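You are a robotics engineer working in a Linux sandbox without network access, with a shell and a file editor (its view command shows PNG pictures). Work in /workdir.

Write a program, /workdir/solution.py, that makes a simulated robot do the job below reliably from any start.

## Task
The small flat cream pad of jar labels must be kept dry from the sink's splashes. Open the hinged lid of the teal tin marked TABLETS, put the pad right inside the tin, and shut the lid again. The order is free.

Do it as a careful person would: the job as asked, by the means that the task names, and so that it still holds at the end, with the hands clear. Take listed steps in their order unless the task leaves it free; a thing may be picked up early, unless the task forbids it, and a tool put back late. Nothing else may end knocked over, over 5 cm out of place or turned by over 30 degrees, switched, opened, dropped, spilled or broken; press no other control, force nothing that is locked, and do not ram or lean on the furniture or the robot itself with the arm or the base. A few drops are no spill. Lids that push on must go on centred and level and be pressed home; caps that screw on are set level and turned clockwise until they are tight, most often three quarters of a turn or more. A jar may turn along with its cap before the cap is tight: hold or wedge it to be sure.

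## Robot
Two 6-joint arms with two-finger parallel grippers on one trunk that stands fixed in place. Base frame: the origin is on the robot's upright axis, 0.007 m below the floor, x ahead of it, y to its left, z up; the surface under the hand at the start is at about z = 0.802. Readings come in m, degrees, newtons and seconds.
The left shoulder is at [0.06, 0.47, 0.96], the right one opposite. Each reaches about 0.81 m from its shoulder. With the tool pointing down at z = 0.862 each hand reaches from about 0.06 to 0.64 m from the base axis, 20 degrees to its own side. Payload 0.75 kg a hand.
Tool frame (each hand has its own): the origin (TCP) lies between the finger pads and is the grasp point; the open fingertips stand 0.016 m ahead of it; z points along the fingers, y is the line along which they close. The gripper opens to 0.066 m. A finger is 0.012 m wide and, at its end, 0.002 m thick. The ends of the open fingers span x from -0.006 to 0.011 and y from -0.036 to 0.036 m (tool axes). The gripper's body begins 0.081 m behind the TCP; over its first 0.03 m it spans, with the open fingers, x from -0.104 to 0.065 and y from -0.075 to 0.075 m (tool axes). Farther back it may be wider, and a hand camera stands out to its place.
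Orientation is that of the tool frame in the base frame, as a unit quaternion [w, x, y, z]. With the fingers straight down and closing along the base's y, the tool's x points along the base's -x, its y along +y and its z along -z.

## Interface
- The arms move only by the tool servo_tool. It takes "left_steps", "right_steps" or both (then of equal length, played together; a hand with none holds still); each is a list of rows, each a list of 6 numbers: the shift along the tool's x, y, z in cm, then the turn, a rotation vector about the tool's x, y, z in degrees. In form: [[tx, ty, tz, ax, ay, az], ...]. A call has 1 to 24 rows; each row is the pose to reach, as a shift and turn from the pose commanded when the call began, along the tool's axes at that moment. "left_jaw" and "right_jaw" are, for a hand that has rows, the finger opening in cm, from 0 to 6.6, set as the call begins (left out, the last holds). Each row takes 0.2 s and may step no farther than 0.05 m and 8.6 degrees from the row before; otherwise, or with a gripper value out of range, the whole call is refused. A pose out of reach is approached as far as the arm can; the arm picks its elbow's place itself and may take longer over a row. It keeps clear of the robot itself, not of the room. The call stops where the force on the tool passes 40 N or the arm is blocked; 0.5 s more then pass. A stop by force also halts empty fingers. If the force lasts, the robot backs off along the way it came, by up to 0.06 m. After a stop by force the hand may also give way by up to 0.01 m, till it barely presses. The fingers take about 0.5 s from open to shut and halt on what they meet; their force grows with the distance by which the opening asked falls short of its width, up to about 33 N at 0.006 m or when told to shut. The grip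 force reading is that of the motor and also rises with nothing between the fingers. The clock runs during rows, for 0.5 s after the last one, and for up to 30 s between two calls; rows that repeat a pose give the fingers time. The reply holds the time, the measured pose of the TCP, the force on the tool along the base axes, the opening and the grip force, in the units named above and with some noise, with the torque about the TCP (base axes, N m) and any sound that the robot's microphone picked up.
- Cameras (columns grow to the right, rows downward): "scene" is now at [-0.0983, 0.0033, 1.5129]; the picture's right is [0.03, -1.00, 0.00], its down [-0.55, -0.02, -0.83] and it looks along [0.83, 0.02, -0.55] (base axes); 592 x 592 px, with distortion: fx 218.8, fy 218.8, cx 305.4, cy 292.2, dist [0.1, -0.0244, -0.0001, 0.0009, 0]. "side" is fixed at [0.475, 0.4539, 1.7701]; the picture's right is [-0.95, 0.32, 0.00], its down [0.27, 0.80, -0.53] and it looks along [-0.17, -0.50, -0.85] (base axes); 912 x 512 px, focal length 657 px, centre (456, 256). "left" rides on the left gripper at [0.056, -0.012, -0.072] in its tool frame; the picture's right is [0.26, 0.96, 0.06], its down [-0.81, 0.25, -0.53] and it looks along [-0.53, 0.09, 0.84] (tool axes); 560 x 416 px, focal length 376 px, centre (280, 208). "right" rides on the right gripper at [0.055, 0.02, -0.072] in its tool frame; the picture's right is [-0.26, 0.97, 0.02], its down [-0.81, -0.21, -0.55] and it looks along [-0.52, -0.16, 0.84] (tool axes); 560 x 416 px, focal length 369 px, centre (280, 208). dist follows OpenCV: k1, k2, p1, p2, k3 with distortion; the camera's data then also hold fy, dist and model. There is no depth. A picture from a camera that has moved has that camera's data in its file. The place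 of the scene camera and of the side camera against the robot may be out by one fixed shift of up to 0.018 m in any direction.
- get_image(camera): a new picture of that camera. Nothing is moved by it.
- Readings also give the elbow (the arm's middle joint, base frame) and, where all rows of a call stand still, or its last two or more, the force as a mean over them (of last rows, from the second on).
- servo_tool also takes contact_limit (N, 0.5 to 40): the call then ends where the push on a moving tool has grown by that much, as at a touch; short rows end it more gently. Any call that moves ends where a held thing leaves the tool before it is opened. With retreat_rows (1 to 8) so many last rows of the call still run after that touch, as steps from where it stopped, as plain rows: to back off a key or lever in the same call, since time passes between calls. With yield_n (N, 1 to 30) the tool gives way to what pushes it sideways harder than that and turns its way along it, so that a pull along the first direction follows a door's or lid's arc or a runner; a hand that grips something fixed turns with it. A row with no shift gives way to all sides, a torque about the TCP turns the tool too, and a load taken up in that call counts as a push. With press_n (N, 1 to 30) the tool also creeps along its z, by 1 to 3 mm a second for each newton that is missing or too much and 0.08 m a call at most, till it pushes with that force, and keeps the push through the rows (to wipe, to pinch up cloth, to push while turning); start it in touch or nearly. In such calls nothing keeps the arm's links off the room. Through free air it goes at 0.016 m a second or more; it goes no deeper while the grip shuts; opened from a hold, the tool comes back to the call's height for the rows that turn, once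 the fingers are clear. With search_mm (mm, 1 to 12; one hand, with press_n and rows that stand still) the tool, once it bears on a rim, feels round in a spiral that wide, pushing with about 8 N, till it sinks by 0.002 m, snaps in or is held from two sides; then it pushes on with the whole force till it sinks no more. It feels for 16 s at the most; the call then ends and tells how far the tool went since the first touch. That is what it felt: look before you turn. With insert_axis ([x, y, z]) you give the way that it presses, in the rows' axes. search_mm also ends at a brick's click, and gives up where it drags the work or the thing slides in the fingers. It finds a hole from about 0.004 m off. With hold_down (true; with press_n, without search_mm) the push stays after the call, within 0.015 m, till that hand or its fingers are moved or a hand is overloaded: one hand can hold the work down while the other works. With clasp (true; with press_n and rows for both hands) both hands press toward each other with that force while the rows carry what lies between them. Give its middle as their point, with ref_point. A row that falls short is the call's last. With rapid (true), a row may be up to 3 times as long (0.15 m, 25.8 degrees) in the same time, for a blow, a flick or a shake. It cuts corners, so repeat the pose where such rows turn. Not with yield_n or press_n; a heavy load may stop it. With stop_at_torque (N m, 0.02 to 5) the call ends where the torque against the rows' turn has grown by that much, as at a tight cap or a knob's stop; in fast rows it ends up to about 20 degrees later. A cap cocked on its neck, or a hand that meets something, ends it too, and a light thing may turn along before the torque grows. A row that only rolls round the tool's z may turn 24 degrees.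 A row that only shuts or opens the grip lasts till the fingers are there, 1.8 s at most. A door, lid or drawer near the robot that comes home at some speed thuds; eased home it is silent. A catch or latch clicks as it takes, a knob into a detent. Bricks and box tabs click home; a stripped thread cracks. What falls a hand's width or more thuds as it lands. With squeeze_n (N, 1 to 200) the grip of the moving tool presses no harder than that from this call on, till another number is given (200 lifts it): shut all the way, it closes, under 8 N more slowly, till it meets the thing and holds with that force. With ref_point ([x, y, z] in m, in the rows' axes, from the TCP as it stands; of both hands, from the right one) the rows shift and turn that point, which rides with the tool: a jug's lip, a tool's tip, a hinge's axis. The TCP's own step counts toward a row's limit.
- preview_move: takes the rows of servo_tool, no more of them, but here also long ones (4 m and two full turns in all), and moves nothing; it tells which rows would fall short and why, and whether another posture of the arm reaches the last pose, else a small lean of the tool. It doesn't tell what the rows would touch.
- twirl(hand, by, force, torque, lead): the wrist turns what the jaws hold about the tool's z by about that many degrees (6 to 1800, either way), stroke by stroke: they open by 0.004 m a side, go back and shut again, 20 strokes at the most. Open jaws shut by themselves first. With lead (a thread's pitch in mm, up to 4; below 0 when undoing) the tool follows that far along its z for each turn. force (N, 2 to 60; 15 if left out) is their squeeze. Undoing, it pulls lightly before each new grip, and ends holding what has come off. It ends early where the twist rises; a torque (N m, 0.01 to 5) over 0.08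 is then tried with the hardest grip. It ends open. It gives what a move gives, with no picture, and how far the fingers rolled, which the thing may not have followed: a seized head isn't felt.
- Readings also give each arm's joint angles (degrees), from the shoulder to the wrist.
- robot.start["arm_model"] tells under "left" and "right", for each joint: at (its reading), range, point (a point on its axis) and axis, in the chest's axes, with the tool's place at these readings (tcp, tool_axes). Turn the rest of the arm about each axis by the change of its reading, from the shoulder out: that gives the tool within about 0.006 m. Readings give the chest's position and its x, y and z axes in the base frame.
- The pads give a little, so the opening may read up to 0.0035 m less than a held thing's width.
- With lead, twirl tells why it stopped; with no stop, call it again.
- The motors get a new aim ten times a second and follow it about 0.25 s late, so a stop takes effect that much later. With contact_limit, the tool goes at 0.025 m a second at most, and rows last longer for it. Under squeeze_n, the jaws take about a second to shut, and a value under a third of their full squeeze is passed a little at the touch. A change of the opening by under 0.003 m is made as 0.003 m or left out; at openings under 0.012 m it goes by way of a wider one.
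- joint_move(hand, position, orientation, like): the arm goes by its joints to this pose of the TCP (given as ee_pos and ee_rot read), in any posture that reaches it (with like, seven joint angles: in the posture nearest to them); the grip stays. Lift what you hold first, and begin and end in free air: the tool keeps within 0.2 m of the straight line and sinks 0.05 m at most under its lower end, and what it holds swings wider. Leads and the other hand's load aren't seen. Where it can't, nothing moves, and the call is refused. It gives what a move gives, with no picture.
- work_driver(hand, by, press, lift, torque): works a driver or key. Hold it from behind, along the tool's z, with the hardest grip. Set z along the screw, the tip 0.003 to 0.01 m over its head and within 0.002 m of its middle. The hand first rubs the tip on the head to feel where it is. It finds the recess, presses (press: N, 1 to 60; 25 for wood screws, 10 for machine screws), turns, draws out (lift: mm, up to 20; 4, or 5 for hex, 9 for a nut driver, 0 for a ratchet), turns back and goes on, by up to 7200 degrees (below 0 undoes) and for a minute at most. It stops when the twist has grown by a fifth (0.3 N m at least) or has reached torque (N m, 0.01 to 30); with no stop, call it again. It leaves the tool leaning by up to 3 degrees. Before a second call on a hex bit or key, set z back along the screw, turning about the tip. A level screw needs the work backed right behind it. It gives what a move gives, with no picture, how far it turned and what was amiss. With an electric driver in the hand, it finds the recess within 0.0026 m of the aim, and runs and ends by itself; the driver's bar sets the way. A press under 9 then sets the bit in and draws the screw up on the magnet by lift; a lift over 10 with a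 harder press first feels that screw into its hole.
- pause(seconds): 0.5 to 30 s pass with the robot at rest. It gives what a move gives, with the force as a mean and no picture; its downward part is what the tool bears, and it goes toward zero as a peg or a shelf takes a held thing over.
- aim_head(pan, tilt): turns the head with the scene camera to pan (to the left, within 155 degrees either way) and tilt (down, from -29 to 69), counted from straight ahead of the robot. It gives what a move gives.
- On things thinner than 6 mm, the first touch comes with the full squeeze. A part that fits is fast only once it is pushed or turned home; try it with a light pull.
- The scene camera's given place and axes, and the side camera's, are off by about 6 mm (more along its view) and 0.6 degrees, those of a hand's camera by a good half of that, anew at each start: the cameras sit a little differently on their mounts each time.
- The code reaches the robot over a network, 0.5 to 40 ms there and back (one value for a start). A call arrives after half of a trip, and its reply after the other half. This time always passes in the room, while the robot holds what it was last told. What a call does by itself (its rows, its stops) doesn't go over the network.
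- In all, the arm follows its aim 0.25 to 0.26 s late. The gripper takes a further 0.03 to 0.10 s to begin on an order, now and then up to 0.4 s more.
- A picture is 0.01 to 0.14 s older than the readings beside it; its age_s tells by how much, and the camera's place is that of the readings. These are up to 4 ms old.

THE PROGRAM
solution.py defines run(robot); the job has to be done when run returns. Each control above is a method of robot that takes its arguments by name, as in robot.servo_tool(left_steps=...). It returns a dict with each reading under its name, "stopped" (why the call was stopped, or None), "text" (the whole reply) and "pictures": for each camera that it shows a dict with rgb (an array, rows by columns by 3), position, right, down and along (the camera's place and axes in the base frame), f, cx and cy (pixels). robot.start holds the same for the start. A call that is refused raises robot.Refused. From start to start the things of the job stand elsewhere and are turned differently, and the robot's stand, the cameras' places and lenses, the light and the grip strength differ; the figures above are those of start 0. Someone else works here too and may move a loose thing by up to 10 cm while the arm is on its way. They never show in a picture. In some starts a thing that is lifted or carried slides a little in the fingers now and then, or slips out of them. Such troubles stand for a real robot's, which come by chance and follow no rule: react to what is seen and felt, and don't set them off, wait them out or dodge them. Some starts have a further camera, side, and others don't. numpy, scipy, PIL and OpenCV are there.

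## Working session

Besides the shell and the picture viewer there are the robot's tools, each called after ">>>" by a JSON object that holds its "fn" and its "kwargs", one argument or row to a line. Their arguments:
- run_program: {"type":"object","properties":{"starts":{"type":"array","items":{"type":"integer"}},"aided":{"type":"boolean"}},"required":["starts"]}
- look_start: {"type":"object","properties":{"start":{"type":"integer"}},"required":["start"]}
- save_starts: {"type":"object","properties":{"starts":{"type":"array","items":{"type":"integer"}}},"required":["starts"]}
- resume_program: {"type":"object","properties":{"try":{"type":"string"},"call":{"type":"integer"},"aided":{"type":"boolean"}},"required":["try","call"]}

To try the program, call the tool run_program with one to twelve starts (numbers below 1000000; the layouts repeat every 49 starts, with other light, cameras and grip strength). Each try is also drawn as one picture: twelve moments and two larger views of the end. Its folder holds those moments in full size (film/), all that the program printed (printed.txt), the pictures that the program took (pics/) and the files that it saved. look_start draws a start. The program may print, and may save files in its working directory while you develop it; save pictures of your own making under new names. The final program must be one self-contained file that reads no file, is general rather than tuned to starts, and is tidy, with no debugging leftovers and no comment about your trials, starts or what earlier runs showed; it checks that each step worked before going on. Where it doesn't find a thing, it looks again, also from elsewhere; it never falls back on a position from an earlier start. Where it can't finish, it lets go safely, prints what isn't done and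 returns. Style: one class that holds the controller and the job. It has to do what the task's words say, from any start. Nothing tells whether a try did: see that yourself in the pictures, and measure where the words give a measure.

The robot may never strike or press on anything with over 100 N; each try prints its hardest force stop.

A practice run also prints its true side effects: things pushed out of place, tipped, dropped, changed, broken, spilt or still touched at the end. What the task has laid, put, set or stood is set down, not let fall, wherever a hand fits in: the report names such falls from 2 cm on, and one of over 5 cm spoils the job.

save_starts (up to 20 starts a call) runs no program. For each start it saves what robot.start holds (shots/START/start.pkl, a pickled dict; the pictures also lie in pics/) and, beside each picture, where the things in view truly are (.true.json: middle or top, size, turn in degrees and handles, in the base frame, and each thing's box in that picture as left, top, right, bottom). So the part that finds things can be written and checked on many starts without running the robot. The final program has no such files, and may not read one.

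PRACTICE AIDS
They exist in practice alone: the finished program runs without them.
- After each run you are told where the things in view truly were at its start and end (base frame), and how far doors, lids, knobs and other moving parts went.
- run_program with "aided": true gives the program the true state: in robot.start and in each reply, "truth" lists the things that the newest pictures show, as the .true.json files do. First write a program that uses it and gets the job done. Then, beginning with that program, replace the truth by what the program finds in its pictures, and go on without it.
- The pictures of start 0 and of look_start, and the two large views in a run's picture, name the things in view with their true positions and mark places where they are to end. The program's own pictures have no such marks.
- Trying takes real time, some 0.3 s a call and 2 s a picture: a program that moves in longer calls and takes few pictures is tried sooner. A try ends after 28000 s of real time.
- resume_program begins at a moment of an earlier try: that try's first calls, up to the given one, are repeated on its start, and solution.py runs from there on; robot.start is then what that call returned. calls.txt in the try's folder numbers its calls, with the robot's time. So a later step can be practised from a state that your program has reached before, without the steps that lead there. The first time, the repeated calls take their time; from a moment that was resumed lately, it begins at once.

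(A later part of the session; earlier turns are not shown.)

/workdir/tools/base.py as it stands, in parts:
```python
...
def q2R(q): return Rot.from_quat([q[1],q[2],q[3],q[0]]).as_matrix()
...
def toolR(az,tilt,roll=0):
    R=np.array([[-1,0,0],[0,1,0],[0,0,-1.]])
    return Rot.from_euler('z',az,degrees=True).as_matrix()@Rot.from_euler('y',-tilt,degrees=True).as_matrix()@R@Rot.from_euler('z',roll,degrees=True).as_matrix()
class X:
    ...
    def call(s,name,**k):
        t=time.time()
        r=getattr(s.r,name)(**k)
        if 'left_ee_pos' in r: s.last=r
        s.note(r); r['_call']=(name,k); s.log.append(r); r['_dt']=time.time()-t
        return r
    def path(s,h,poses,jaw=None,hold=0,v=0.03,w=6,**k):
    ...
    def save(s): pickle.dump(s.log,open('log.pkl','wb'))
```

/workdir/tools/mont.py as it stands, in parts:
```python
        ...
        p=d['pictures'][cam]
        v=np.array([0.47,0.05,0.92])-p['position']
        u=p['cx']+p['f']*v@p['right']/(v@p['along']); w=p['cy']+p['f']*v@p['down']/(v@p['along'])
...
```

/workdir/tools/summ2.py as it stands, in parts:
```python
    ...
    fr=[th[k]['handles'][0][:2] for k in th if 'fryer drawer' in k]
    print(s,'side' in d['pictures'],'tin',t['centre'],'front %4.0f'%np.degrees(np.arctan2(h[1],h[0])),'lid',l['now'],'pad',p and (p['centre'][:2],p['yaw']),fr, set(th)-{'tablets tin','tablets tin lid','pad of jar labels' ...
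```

View /workdir/runs/004_start4/film.png

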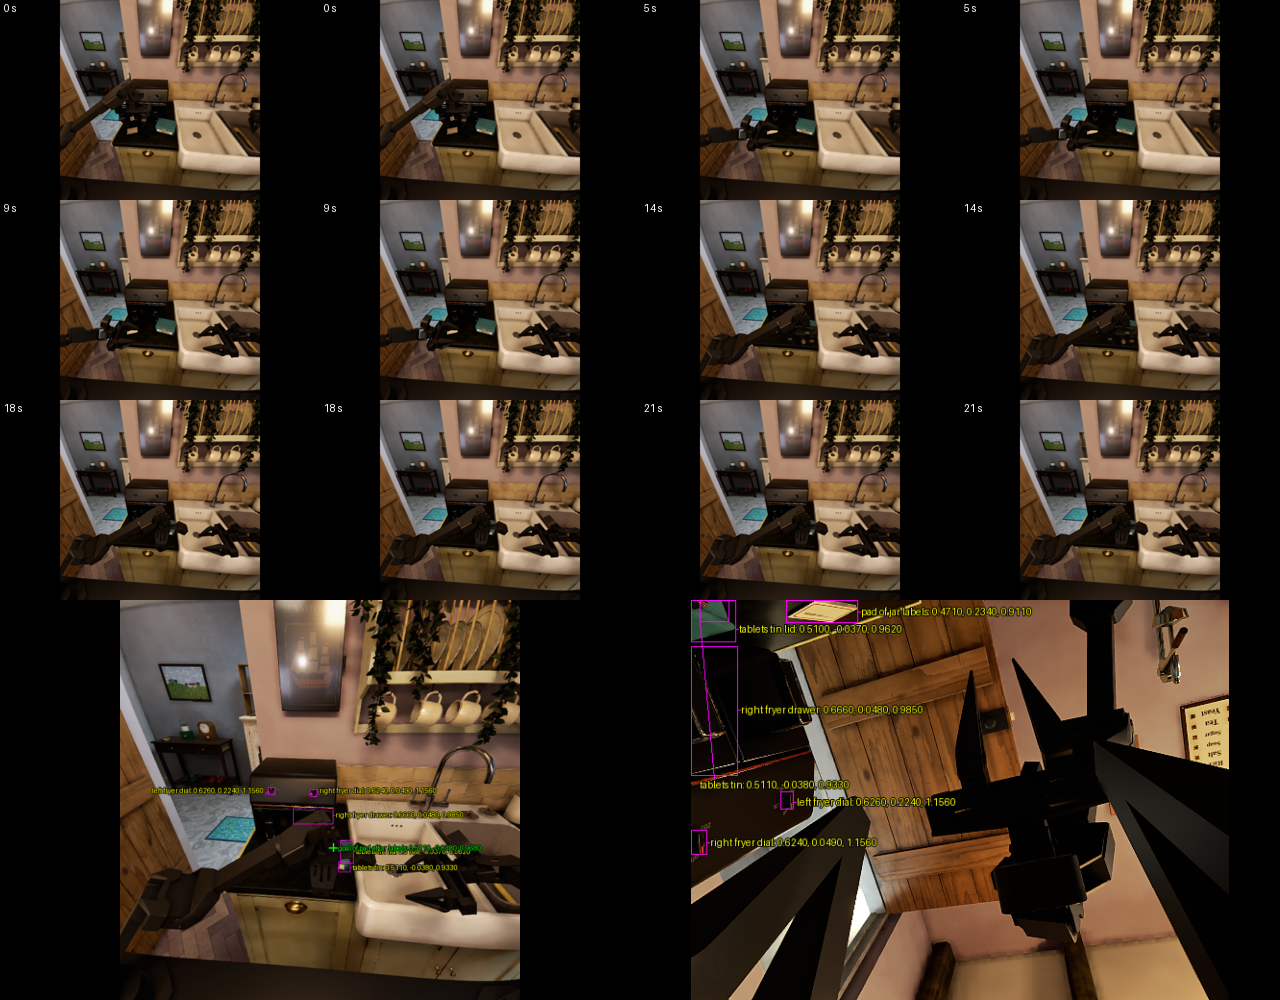

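```bash
cd /workdir; cat > tools/tile.py <<'E'
import sys,cv2,numpy as np
out,n,sc,g=sys.argv[1],int(sys.argv[2]),float(sys.argv[3]),float(sys.argv[4])
ims=[]
for f in sys.argv[5:]:
    im=cv2.imread(f); im=(255*(im/255.)**g).astype(np.uint8)
    k=min(560*sc/im.shape[1],416*sc/im.shape[0])
    im=cv2.resize(im,None,fx=k,fy=k,interpolation=cv2.INTER_CUBIC if k>1 else cv2.INTER_AREA)
    c=np.zeros((int(416*sc)+1,int(560*sc)+1,3),np.uint8); c[:im.shape[0],:im.shape[1]]=im
    cv2.putText(c,f.split('/')[-1][:-4],(3,14),0,0.5,(0,255,255),1); ims.append(c)
while len(ims)%n: ims.append(ims[0]*0)
cv2.imwrite(out,np.vstack([np.hstack(ims[i:i+n]) for i in range(0,len(ims),n)]))
E
P=runs/004_start4/pics; python3 tools/tile.py v/a.png 3 1.1 0.5 $P/005_right.png $P/009_right.png $P/012_right.png $P/015_right.png $P/016_left.png $P/018_left.png
```

```text
(no output)
```

View /workdir/v/a.png

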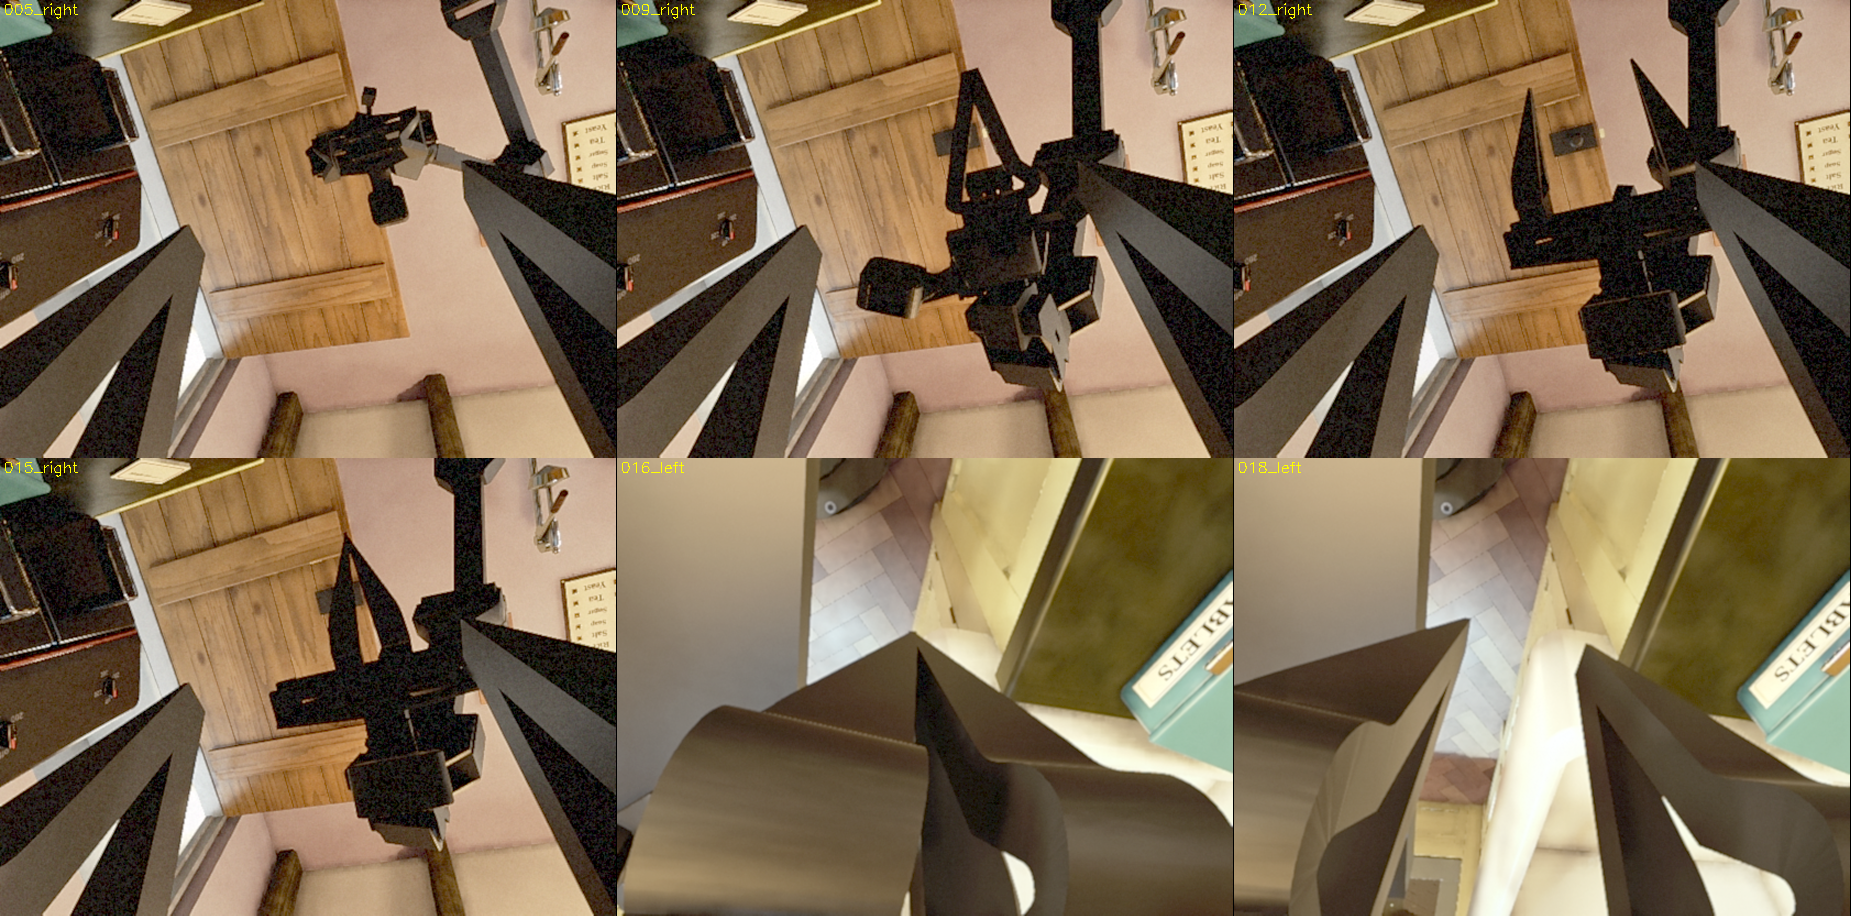

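```bash
cd /workdir; cat > /tmp/a.py <<'E'
exec(open('tools/base.py').read())
L=pickle.load(open('runs/004_start4/log.pkl','rb'))
def ortho(i,j,ax,off):
    pic=L[i]['pictures']['right']; r=L[j]
    p=np.array(r['left_ee_pos']);R=q2R(r['left_ee_rot'])
    a,z=np.meshgrid(np.arange(-130,100,1/2.6),np.arange(-230,40,1/2.6))
    P=np.zeros(a.shape+(3,));P[...,ax]=a/1000;P[...,2]=z/1000;P[...,1-ax]=off
    W=P@R.T+p-pic['position']
    u=pic['cx']+pic['f']*(W@pic['right'])/(W@pic['along']);v=pic['cy']+pic['f']*(W@pic['down'])/(W@pic['along'])
    im=cv2.remap(pic['rgb'][:,:,::-1].copy(),u.astype('f4'),v.astype('f4'),cv2.INTER_CUBIC)
    im=(255*(im/255.)**.5).astype('u1')
    for g in range(-120,100,20):
        X=int((g+130)*2.6);cv2.line(im,(X,0),(X,1000),(0,255,0) if g else (0,0,255),1);cv2.putText(im,str(g),(X,12),0,.4,(255,255,0))
    for g in range(-220,40,20):
        X=int((g+230)*2.6);cv2.line(im,(0,X),(1000,X),(0,255,0) if g else (0,0,255),1);cv2.putText(im,str(g),(0,X),0,.4,(255,255,0))
    return im
cv2.imwrite('v/a.png',np.hstack([ortho(9,8,0,-0.035),ortho(12,11,1,0),ortho(15,14,1,0)]))
E
python3 /tmp/a.py
```

```text
(no output)
```

View /workdir/v/a.png

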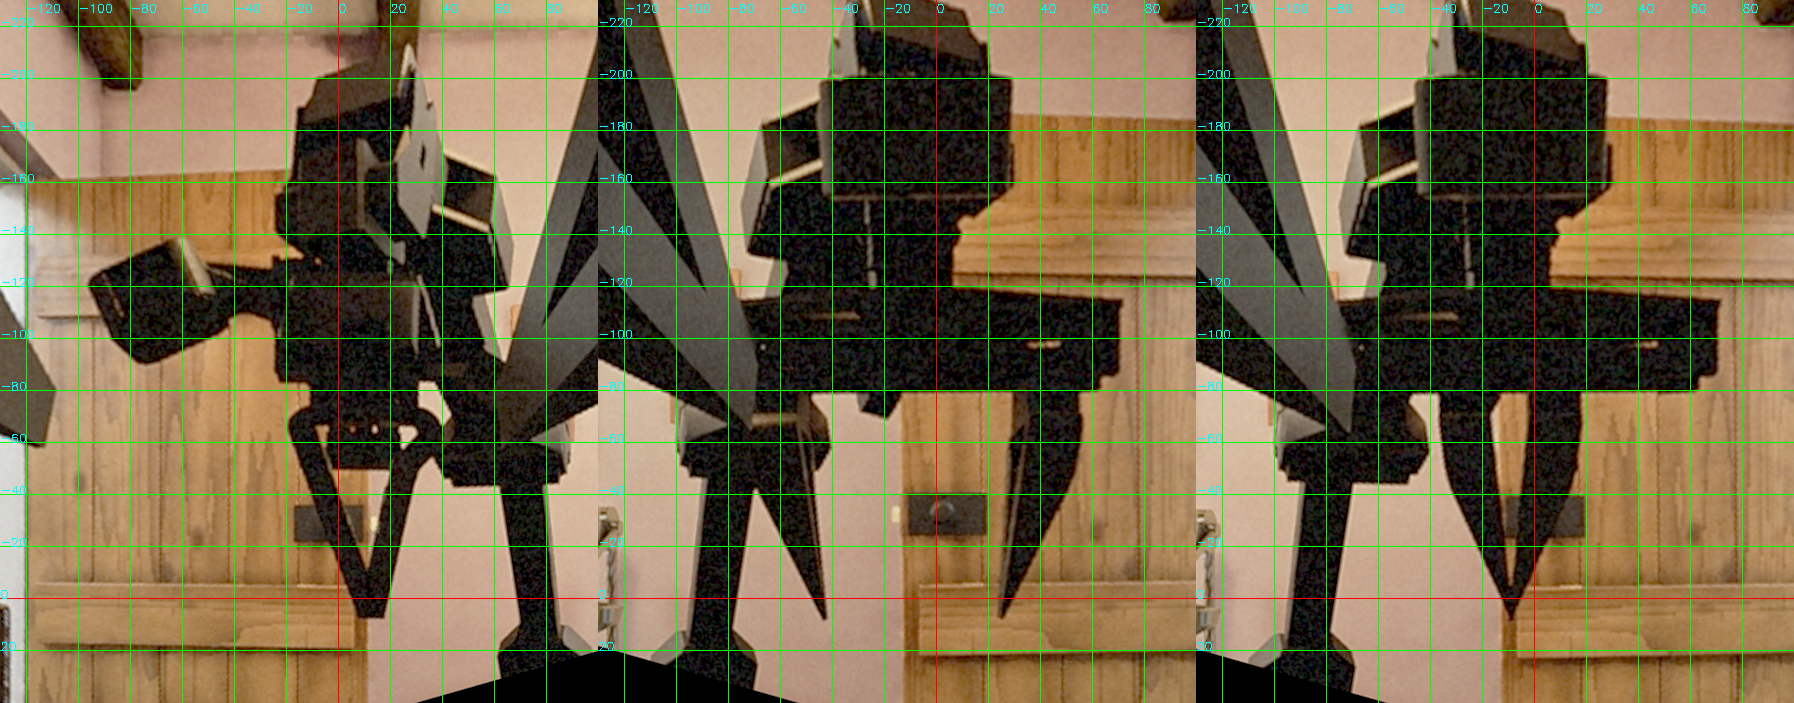

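```bash
cd /workdir; cat >> tools/base.py <<'E'
L1,L2,L3,OFF=0.30594,0.3,0.1998,np.radians(11.31)
def Rz(a): c,s=np.cos(a),np.sin(a); return np.array([[c,-s,0],[s,c,0],[0,0,1.]])
def Ry(a): c,s=np.cos(a),np.sin(a); return np.array([[c,0,s],[0,1.,0],[-s,0,c]])
def SH(h): return np.array([0.06,0.47 if h=='left' else -0.47,0.96])
def fk(h,q):
    A=Rz(q[0]); e=SH(h)+A@Ry(q[1]+OFF)[:,2]*L1; F=A@Ry(q[1]+q[2]); w=e+F[:,2]*L2
    R=F@Rz(q[3])@Ry(q[4])@Rz(q[5]); return w+R[:,2]*L3,R
def ik(h,p,R):
    w=p-R[:,2]*L3-SH(h); az=np.arctan2(w[1],w[0]); r=np.hypot(w[0],w[1]); d=np.linalg.norm(w)
    if d>0.59: return None
    b=np.arctan2(r,w[2]); a1=b-np.arccos((L1*L1+d*d-L2*L2)/(2*L1*d)); a2=b+np.arccos((L2*L2+d*d-L1*L1)/(2*L2*d))
    M=(Rz(az)@Ry(a2)).T@R
    q=np.array([az,a1-OFF,a2-a1+OFF,np.arctan2(M[1,2],M[0,2]),np.arccos(np.clip(M[2,2],-1,1)),np.arctan2(M[2,1],-M[2,0])])
    return q if np.degrees(q[4])<124 and abs(np.degrees(q[5]))<172 and np.degrees(q[1])<69 else None
def jmove(x,h,p,R,**k):
    q0=ik(h,*x.cmd[h]); q1=ik(h,np.array(p,float),R)
    if q1 is None: print('unreach',h,p); return None
    n=int(np.ceil(np.degrees(np.abs(q1-q0)).max()/5))+1
    return x.path(h,[fk(h,q0+(q1-q0)*i/n) for i in range(1,n+1)],v=0.045,w=8,**k)
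E
cat tools/base.py - > solution.py <<'E'
def run(robot):
    x=X(robot)
    try:
        tin=np.array(x.truth['tablets tin']['centre'])+[0,0,0.03]; pad=np.array(x.truth['pad of jar labels']['centre'])
        home={'left':([0.25,0.42,1.16],toolR(0,0,0)),'right':([0.25,-0.42,1.16],toolR(0,0,0))}
        for h in home: jmove(x,h,*home[h])
        x.call('aim_head',pan=5,tilt=45); x.pic('scene')
        for h in ('left','right'):
            for tg in ([pad,tin] if h=='left' else [tin]):
                v=tg-SH(h); az=np.degrees(np.arctan2(v[1],v[0])); sg=1 if h=='left' else -1
                for daz,tilt,roll,d in [(0,30,0,0.2),(0,30,0,0.1),(25,45,0,0.1),(25,45,70,0.12),(10,40,140,0.12),(10,30,-70,0.12),(0,20,0,0.16)]:
                    R=toolR(az+sg*daz,tilt,roll)
                    if jmove(x,h,tg-R[:,2]*d,R,hold=1): x.pic(h)
            jmove(x,h,*home[h])
    finally: x.save()
E
```

```text
(no output)
```

>>> {"fn": "run_program", "kwargs": {
  "starts": [4,7,13,40],
  "aided": true
}}

```text
start 4: the program ran to its end; ended at 86 s after 42 calls; force stops 0; side effects: none; picture: runs/005_start4/film.png
truly, at the start (base frame, m): tablets tin lid middle [0.51, -0.037, 0.962], turned to -0.0 degrees (shut 0.0, open 100.0); pad of jar labels middle [0.471, 0.234, 0.911], turned 108.0 degrees; tablets tin middle [0.511, -0.038, 0.933], turned -103.0 degrees; right fryer dial middle [0.624, 0.049, 1.156], turned to 0.0 degrees (shut 0.0, open 240.0); left fryer dial middle [0.626, 0.224, 1.156], turned to 0.0 degrees (shut 0.0, open 240.0)
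truly, at the end (base frame, m): tablets tin lid middle [0.51, -0.037, 0.962], turned to -0.0 degrees (shut 0.0, open 100.0); pad of jar labels middle [0.471, 0.234, 0.911], turned 108.0 degrees; tablets tin middle [0.511, -0.038, 0.933], turned -103.0 degrees; left fryer dial middle [0.626, 0.224, 1.156], turned to 0.0 degrees (shut 0.0, open 240.0)
truly, parts that move: tablets tin lid turns from 0 (shut) to 100 (open) degrees: -0 at the start, -0 to -0 on the way, -0 at the end; right fryer dial turns from 0 (shut) to 240 (open) degrees: 0 at the start, 0 to 0 on the way, 0 at the end; left fryer dial turns from 0 (shut) to 240 (open) degrees: 0 at the start, 0 to 0 on the way, 0 at the end; left fryer drawer slides from 0 (shut) to 200 (open) mm: 0 at the start, 0 to 0 on the way, 0 at the end; right fryer drawer slides from 0 (shut) to 200 (open) mm: 0 at the start, 0 to 0 on the way, 0 at the end
.3, -11.3, 0.0, 123.7, -21.1, 31.7, -107.8]
left at [0.4121 0.2551 1.0148] err mm [-2.4702  0.7119 -0.123 ] deg [-0.4778 -0.0197 -0.3633] F [-12.5, 7.9, -6.6] w 0.0659 0.1 q [34.7, -6.7, 0.0, 111.6, -9.5, 45.9, 89.3]
left at [0.4216 0.2623 1.0605] err mm [-1.9439  1.0503 -0.8508] deg [-0.6867  0.1466 -0.1608] F [-11.8, 5.8, -8.4] w 0.0659 0.0 q [29.5, -2.1, 0.0, 94.8, 0.9, 67.2, -0.7]
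unreach left [0.4446 0.0368 1.1362]
unreach left [ 0.4778 -0.0006  1.0496]
left at [ 0.4459 -0.0054  1.0345] err mm [-0.2057  4.5157  0.7893] deg [0.6664 0.3691 0.295 ] F [-12.0, 19.4, -4.5] w 0.0659 0.1 q [58.6, 28.2, 0.0, 65.4, -31.2, 52.4, 47.0]
left at [ 0.4352 -0.0073  1.0301] err mm [  2.0732  -3.0011 -17.7528] deg [1.2437 1.0517 0.2985] F [11.3, -16.6, -0.5] w 0.0659 0.0 q [59.7, 27.9, 0.0, 66.5, -31.6, 53.1, -21.8]
left at [0.4494 0.0079 1.0317] err mm [ -1.1514  -2.0135 -23.2253] deg [ 1.8898  1.6825 -0.2329] F [-2.0, 0.6, -8.8] w 0.0659 0.0 q [52.8, 26.3, 0.0, 66.2, -11.5, 51.6, -121.8]
unreach left [ 0.464  -0.0007  1.0669]
unreach left [0.4747 0.0029 1.1134]
left at [0.2536 0.421  1.1601] err mm [3.6 1.  0.1] deg [-0.8021 -0.     -0.4584] F [9.5, -4.1, 9.0] w 0.0659 0.1 q [13.4, -26.7, 0.0, 96.2, 0.8, 110.4, 13.2]
right at [ 0.437  -0.108   1.1322] err mm [-1.7845 -0.8269 -4.0051] deg [-0.9004  0.6987 -0.2758] F [-14.7, -14.8, -11.5] w 0.0659 0.0 q [44.0, 14.9, 0.0, 61.2, -0.4, 75.0, 0.4]
right at [ 0.4737 -0.0717  1.0507] err mm [-1.1923  0.8866  1.0975] deg [-0.2838 -0.1042  0.0477] F [3.5, 3.1, 7.5] w 0.0659 0.0 q [44.0, 23.7, 0.0, 63.8, -0.3, 62.7, 0.2]
right at [ 0.4466 -0.0595  1.0147] err mm [  2.5512   1.2494 -19.0107] deg [-2.3245  1.0562 -0.0823] F [12.8, 19.4, 2.4] w 0.0659 0.1 q [55.4, 19.6, 0.0, 82.4, -35.4, 47.5, 53.1]
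right at [ 0.433  -0.0628  1.0291] err mm [  2.3414   2.4993 -18.7528] deg [-2.0756  0.7767  0.0448] F [11.8, 18.2, 2.6] w 0.0659 0.1 q [56.6, 16.9, 0.0, 83.9, -35.7, 48.8, 123.7]
right at [ 0.4454 -0.0797  1.0308] err mm [ -1.478    1.173  -24.1253] deg [-2.5925  1.3297  0.0177] F [0.7, 3.2, -5.7] w 0.0659 0.1 q [49.1, 14.9, 0.0, 83.8, -14.4, 46.1, 161.4]
right at [ 0.4595 -0.0723  1.0629] err mm [-1.6219 -0.9507 -4.023 ] deg [-0.7535  0.2021  0.0335] F [-16.7, -17.3, -10.6] w 0.0659 0.0 q [47.4, 22.3, 0.0, 63.4, -7.8, 65.8, -55.2]
unreach right [ 0.4715 -0.0759  1.1134]
right at [ 0.2555 -0.4177  1.158 ] err mm [ 5.5  2.3 -2. ] deg [-0.2292 -0.      0.573 ] F [9.8, 3.6, 8.8] w 0.0659 0.1 q [15.2, -26.2, 0.0, 96.3, -0.2, 110.1, 14.5]

start 7: the program ran to its end; ended at 97 s after 50 calls; force stops 0; side effects: none; picture: runs/005_start7/film.png
truly, at the start (base frame, m): tablets tin lid middle [0.43, -0.068, 0.972], turned to 10.7 degrees (shut 0.0, open 100.0); pad of jar labels middle [0.422, 0.088, 0.911], turned 11.0 degrees; tablets tin middle [0.43, -0.069, 0.933], turned 13.0 degrees; dishwasher tablet middle [0.39, -0.102, 0.919], turned 108.0 degrees; dishwasher tablet middle [0.377, -0.055, 0.919], turned 103.0 degrees; right fryer dial middle [0.634, 0.039, 1.155], turned to 0.0 degrees (shut 0.0, open 240.0); left fryer dial middle [0.631, 0.214, 1.155], turned to 0.0 degrees (shut 0.0, open 240.0)
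truly, at the end (base frame, m): tablets tin lid middle [0.43, -0.068, 0.972], turned to 10.7 degrees (shut 0.0, open 100.0); pad of jar labels middle [0.422, 0.088, 0.911], turned 11.0 degrees; tablets tin middle [0.43, -0.069, 0.933], turned 13.0 degrees; dishwasher tablet middle [0.39, -0.102, 0.919], turned 108.0 degrees; left fryer dial middle [0.631, 0.214, 1.155], turned to 0.0 degrees (shut 0.0, open 240.0)
truly, parts that move: tablets tin lid turns from 0 (shut) to 100 (open) degrees: 10.7 at the start, 10.7 to 10.7 on the way, 10.7 at the end; right fryer dial turns from 0 (shut) to 240 (open) degrees: 0 at the start, 0 to 0 on the way, 0 at the end; left fryer dial turns from 0 (shut) to 240 (open) degrees: 0 at the start, 0 to 0 on the way, 0 at the end; left fryer drawer slides from 0 (shut) to 200 (open) mm: 0 at the start, 0 to 0 on the way, 0 at the end; right fryer drawer slides from 0 (shut) to 200 (open) mm: 0 at the start, 0 to 0 on the way, 0 at the end
2, 0.0, 48.2, -0.4, 79.5, -0.1]
left at [ 0.4012 -0.0294  1.0478] err mm [-0.5028 -1.6222 -1.8025] deg [ 0.7327 -0.1236 -0.1613] F [2.1, -1.1, 5.6] w 0.066 0.1 q [55.8, 31.9, 0.0, 50.8, -0.6, 67.9, 0.1]
left at [ 0.3693 -0.0349  1.0093] err mm [  0.2063  -1.8225 -24.4107] deg [2.6091 0.729  0.0056] F [9.2, -23.0, 2.4] w 0.066 0.2 q [66.7, 25.6, 0.0, 73.9, -33.8, 49.5, 50.6]
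left at [ 0.3577 -0.0285  1.0231] err mm [  0.7875  -2.607  -24.7528] deg [2.4079 0.5501 0.2679] F [5.9, -12.0, -3.6] w 0.066 0.0 q [67.8, 22.9, 0.0, 75.7, -34.2, 50.8, -18.5]
left at [ 0.3753 -0.0153  1.0286] err mm [ -0.6665  -1.3465 -26.3253] deg [ 2.8908  1.3241 -0.0024] F [-1.8, 1.1, -8.7] w 0.066 0.1 q [60.3, 21.2, 0.0, 74.6, -13.0, 49.0, -120.2]
left at [ 0.3873 -0.0267  1.0617] err mm [-0.6694 -0.5186 -5.223 ] deg [ 0.8977  0.0978 -0.4686] F [-9.2, 13.7, -5.2] w 0.066 0.0 q [58.9, 30.5, 0.0, 50.3, -7.2, 70.8, 83.4]
unreach left [ 0.399  -0.0239  1.1134]
left at [0.2562 0.4201 1.1579] err mm [ 6.2  0.1 -2.1] deg [0.4584 0.1146 0.3438] F [9.5, -3.6, 9.2] w 0.066 0.1 q [14.6, -26.2, 0.0, 96.3, -0.3, 110.1, 14.7]
right at [ 0.3596 -0.1464  1.1393] err mm [-2.5872 -3.9056  3.0949] deg [ 0.1686  0.1225 -0.2742] F [-9.9, -10.3, -8.4] w 0.066 0.1 q [47.1, -2.7, 0.0, 83.1, 0.2, 69.6, 0.1]
right at [ 0.3947 -0.1087  1.0565] err mm [-1.3936 -2.9528  6.8975] deg [ 0.748  -0.4461 -0.0296] F [1.8, 1.6, 7.3] w 0.066 0.0 q [47.1, 6.1, 0.0, 88.4, 0.2, 54.7, -0.2]
right at [ 0.3658 -0.094   1.0237] err mm [  1.221    1.8344 -10.0107] deg [-0.9797  0.5106 -0.3175] F [8.4, 15.1, 1.2] w 0.066 0.1 q [61.5, 4.5, 0.0, 102.4, -40.2, 44.1, 61.4]
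right at [ 0.3528 -0.0995  1.0375] err mm [  1.3053   1.7013 -10.3528] deg [-0.8609  0.6942 -0.1215] F [6.1, 9.1, -3.6] w 0.066 0.2 q [62.9, 1.8, 0.0, 103.1, -39.3, 46.4, 130.8]
right at [ 0.3673 -0.1157  1.0405] err mm [ -1.3436   0.0453 -14.4253] deg [-1.5066  0.9558  0.2681] F [1.6, 2.6, -7.1] w 0.066 0.1 q [53.4, -0.8, 0.0, 102.9, -15.4, 41.7, 163.8]
right at [ 0.3799 -0.1061  1.0696] err mm [-2.3732 -0.7386  2.677 ] deg [ 0.3445 -0.051   0.2102] F [-9.6, -11.2, -7.2] w 0.066 0.2 q [51.5, 5.1, 0.0, 87.1, -8.2, 58.5, -53.5]
right at [ 0.3909 -0.1114  1.1162] err mm [-1.9907 -2.1815  2.8492] deg [ 0.1597 -0.3156  0.1277] F [-13.2, -13.8, -11.4] w 0.066 0.0 q [47.3, 13.1, 0.0, 64.4, 0.0, 82.2, -0.2]
right at [ 0.2518 -0.4188  1.1572] err mm [ 1.8  1.2 -2.8] deg [ 0.8021 -0.1146  0.3438] F [10.0, 3.2, 8.0] w 0.066 0.0 q [14.1, -27.2, 0.0, 97.2, 0.9, 109.8, 14.0]

start 13: the program ran to its end; ended at 99 s after 50 calls; force stops 0; side effects: none; picture: runs/005_start13/film.png
truly, at the start (base frame, m): tablets tin lid middle [0.416, -0.039, 0.96], turned to -0.0 degrees (shut 0.0, open 100.0); pad of jar labels middle [0.415, 0.239, 0.91], turned 21.0 degrees; tablets tin middle [0.416, -0.04, 0.932], turned 172.0 degrees; right fryer dial middle [0.632, 0.032, 1.154], turned to 0.0 degrees (shut 0.0, open 240.0); left fryer dial middle [0.647, 0.206, 1.154], turned to 0.0 degrees (shut 0.0, open 240.0); washing-up bowl middle [0.495, -0.717, 0.871], turned -95.0 degrees
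truly, at the end (base frame, m): tablets tin lid middle [0.416, -0.039, 0.96], turned to -0.0 degrees (shut 0.0, open 100.0); pad of jar labels middle [0.415, 0.239, 0.91], turned 21.0 degrees; tablets tin middle [0.416, -0.04, 0.932], turned 172.0 degrees; left fryer dial middle [0.647, 0.206, 1.154], turned to 0.0 degrees (shut 0.0, open 240.0)
truly, parts that move: tablets tin lid turns from 0 (shut) to 100 (open) degrees: -0 at the start, -0 to -0 on the way, -0 at the end; right fryer dial turns from 0 (shut) to 240 (open) degrees: 0 at the start, 0 to 0 on the way, 0 at the end; left fryer dial turns from 0 (shut) to 240 (open) degrees: 0 at the start, 0 to 0 on the way, 0 at the end; left fryer drawer slides from 0 (shut) to 200 (open) mm: 0 at the start, 0 to 0 on the way, 0 at the end; right fryer drawer slides from 0 (shut) to 200 (open) mm: 0 at the start, 0 to 0 on the way, 0 at the end
066 0.0 q [54.7, 13.8, 0.0, 61.9, 0.1, 74.2, -0.1]
left at [0.3898 0.0029 1.0571] err mm [2.4191 1.9007 8.4975] deg [-0.3715 -0.2265  0.2998] F [1.6, -2.0, 6.5] w 0.066 0.0 q [54.8, 22.8, 0.0, 64.1, 0.1, 62.8, -0.1]
left at [ 0.3567 -0.0062  1.0169] err mm [  1.8857  -1.6445 -15.8107] deg [1.8796 0.6064 0.282 ] F [8.3, -20.0, 1.2] w 0.066 0.0 q [66.8, 18.8, 0.0, 83.3, -35.6, 47.0, 53.8]
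left at [0.3447 0.0001 1.0336] err mm [  2.1228  -2.4334 -13.2528] deg [1.0409 0.5775 0.1849] F [7.4, -17.4, 0.4] w 0.066 0.1 q [67.9, 15.8, 0.0, 84.8, -35.5, 48.3, -15.7]
left at [0.3605 0.0141 1.0358] err mm [ -1.0372  -0.5217 -18.1253] deg [1.7889 1.2596 0.007 ] F [-0.2, -1.0, -7.4] w 0.066 0.0 q [60.0, 13.9, 0.0, 84.4, -13.3, 45.6, -119.0]
left at [0.3711 0.0046 1.0685] err mm [-2.5354  2.1118  2.577 ] deg [ 0.0091 -0.2206 -0.3433] F [-11.0, 17.8, -8.9] w 0.066 0.0 q [58.7, 20.9, 0.0, 64.8, -7.4, 65.0, 84.6]
unreach left [0.3847 0.0049 1.1124]
left at [0.2543 0.4207 1.1595] err mm [ 4.3  0.7 -0.5] deg [-0.4584 -0.     -0.1146] F [9.2, -4.4, 8.3] w 0.066 0.0 q [13.7, -26.6, 0.0, 96.2, 0.6, 110.3, 13.8]
right at [ 0.3511 -0.1177  1.1343] err mm [-1.1286 -0.6727 -0.9051] deg [-1.0165  0.3772 -0.3624] F [-8.8, -13.0, -10.1] w 0.066 0.0 q [50.7, 0.9, 0.0, 79.5, -0.6, 70.6, 0.6]
right at [ 0.3837 -0.0789  1.0529] err mm [-0.4143 -0.3864  4.2975] deg [-0.3424 -0.4157  0.0059] F [1.1, 2.9, 7.6] w 0.066 0.1 q [50.6, 9.5, 0.0, 84.3, -0.6, 56.2, 0.1]
right at [ 0.3546 -0.0693  1.0183] err mm [  2.4869   1.0062 -14.4107] deg [-1.9483  0.7849 -0.3474] F [9.2, 17.0, 1.9] w 0.066 0.1 q [64.0, 7.4, 0.0, 99.4, -39.3, 44.8, 59.9]
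right at [ 0.3419 -0.074   1.0329] err mm [  2.5643   2.3675 -13.9528] deg [-1.7656  0.3727 -0.3088] F [7.7, 13.4, -0.9] w 0.066 0.0 q [65.5, 4.7, 0.0, 100.2, -39.4, 46.7, 130.1]
right at [ 0.3579 -0.0897  1.0352] err mm [  0.6597   0.2703 -18.7253] deg [-2.4792  1.0954  0.2029] F [0.0, -1.5, -9.3] w 0.066 0.2 q [56.2, 2.4, 0.0, 99.8, -15.4, 42.4, 163.3]
right at [ 0.3691 -0.0804  1.0625] err mm [-1.193 -1.53  -3.423] deg [-0.8935 -0.0229 -0.1799] F [-8.9, -11.8, -6.8] w 0.066 0.0 q [54.6, 8.3, 0.0, 84.0, -8.9, 59.5, -53.3]
right at [ 0.3804 -0.083   1.1102] err mm [-0.7022 -0.8482 -2.1508] deg [-0.8677 -0.1672  0.3434] F [-13.4, -14.6, -11.3] w 0.066 0.1 q [50.6, 16.9, 0.0, 59.8, -0.5, 83.9, -0.4]
right at [ 0.2564 -0.4175  1.1597] err mm [ 6.4  2.5 -0.3] deg [-0.1146 -0.2292  0.3438] F [10.0, 3.9, 8.8] w 0.066 0.1 q [15.1, -26.1, 0.0, 95.8, -0.1, 110.2, 14.6]

start 40: the program crashed; ended at 0 s after 0 calls; force stops 0; side effects: none; picture: runs/005_start40/film.png
truly, at the start (base frame, m): tablets tin lid middle [0.519, -0.073, 0.972], turned to 11.9 degrees (shut 0.0, open 100.0); pad of jar labels middle [0.448, 0.148, 0.909], turned -22.0 degrees; tablets tin middle [0.518, -0.073, 0.931], turned -85.0 degrees; dishwasher tablet middle [0.497, -0.121, 0.918], turned 7.0 degrees; dishwasher tablet middle [0.494, -0.075, 0.918], turned 10.0 degrees; dishwasher tablet middle [0.491, -0.029, 0.918], turned 10.0 degrees; dishwasher tablet middle [0.546, -0.119, 0.918], turned 5.0 degrees; dishwasher tablet middle [0.539, -0.022, 0.918], turned 5.0 degrees; left fryer dial middle [0.664, 0.184, 1.154], turned to 0.0 degrees (shut 0.0, open 240.0); right fryer dial middle [0.658, 0.01, 1.154], turned to 0.0 degrees (shut 0.0, open 240.0)
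truly, at the end (base frame, m): tablets tin lid middle [0.519, -0.073, 0.972], turned to 11.9 degrees (shut 0.0, open 100.0); pad of jar labels middle [0.448, 0.148, 0.909], turned -22.0 degrees; tablets tin middle [0.518, -0.073, 0.931], turned -85.0 degrees; dishwasher tablet middle [0.497, -0.121, 0.918], turned 7.0 degrees; dishwasher tablet middle [0.494, -0.075, 0.918], turned 10.0 degrees; dishwasher tablet middle [0.491, -0.029, 0.918], turned 10.0 degrees; dishwasher tablet middle [0.546, -0.119, 0.918], turned 5.0 degrees; dishwasher tablet middle [0.539, -0.022, 0.918], turned 5.0 degrees; left fryer dial middle [0.664, 0.184, 1.154], turned to 0.0 degrees (shut 0.0, open 240.0); right fryer dial middle [0.658, 0.01, 1.154], turned to 0.0 degrees (shut 0.0, open 240.0)
truly, parts that move: tablets tin lid turns from 0 (shut) to 100 (open) degrees: 11.9 at the start, 11.9 to 11.9 on the way, 11.9 at the end; left fryer dial turns from 0 (shut) to 240 (open) degrees: 0 at the start, 0 to 0 on the way, 0 at the end; right fryer dial turns from 0 (shut) to 240 (open) degrees: 0 at the start, 0 to 0 on the way, 0 at the end
Traceback (most recent call last):
  File "solution.py", line 75, in run
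    for h in home: jmove(x,h,*home[h])
                   ~~~~~^^^^^^^^^^^^^^
  File "solution.py", line 68, in jmove
    n=int(np.ceil(np.degrees(np.abs(q1-q0)).max()/5))+1
                                    ~~^~~
TypeError: unsupported operand type(s) for -: 'float' and 'NoneType'
```

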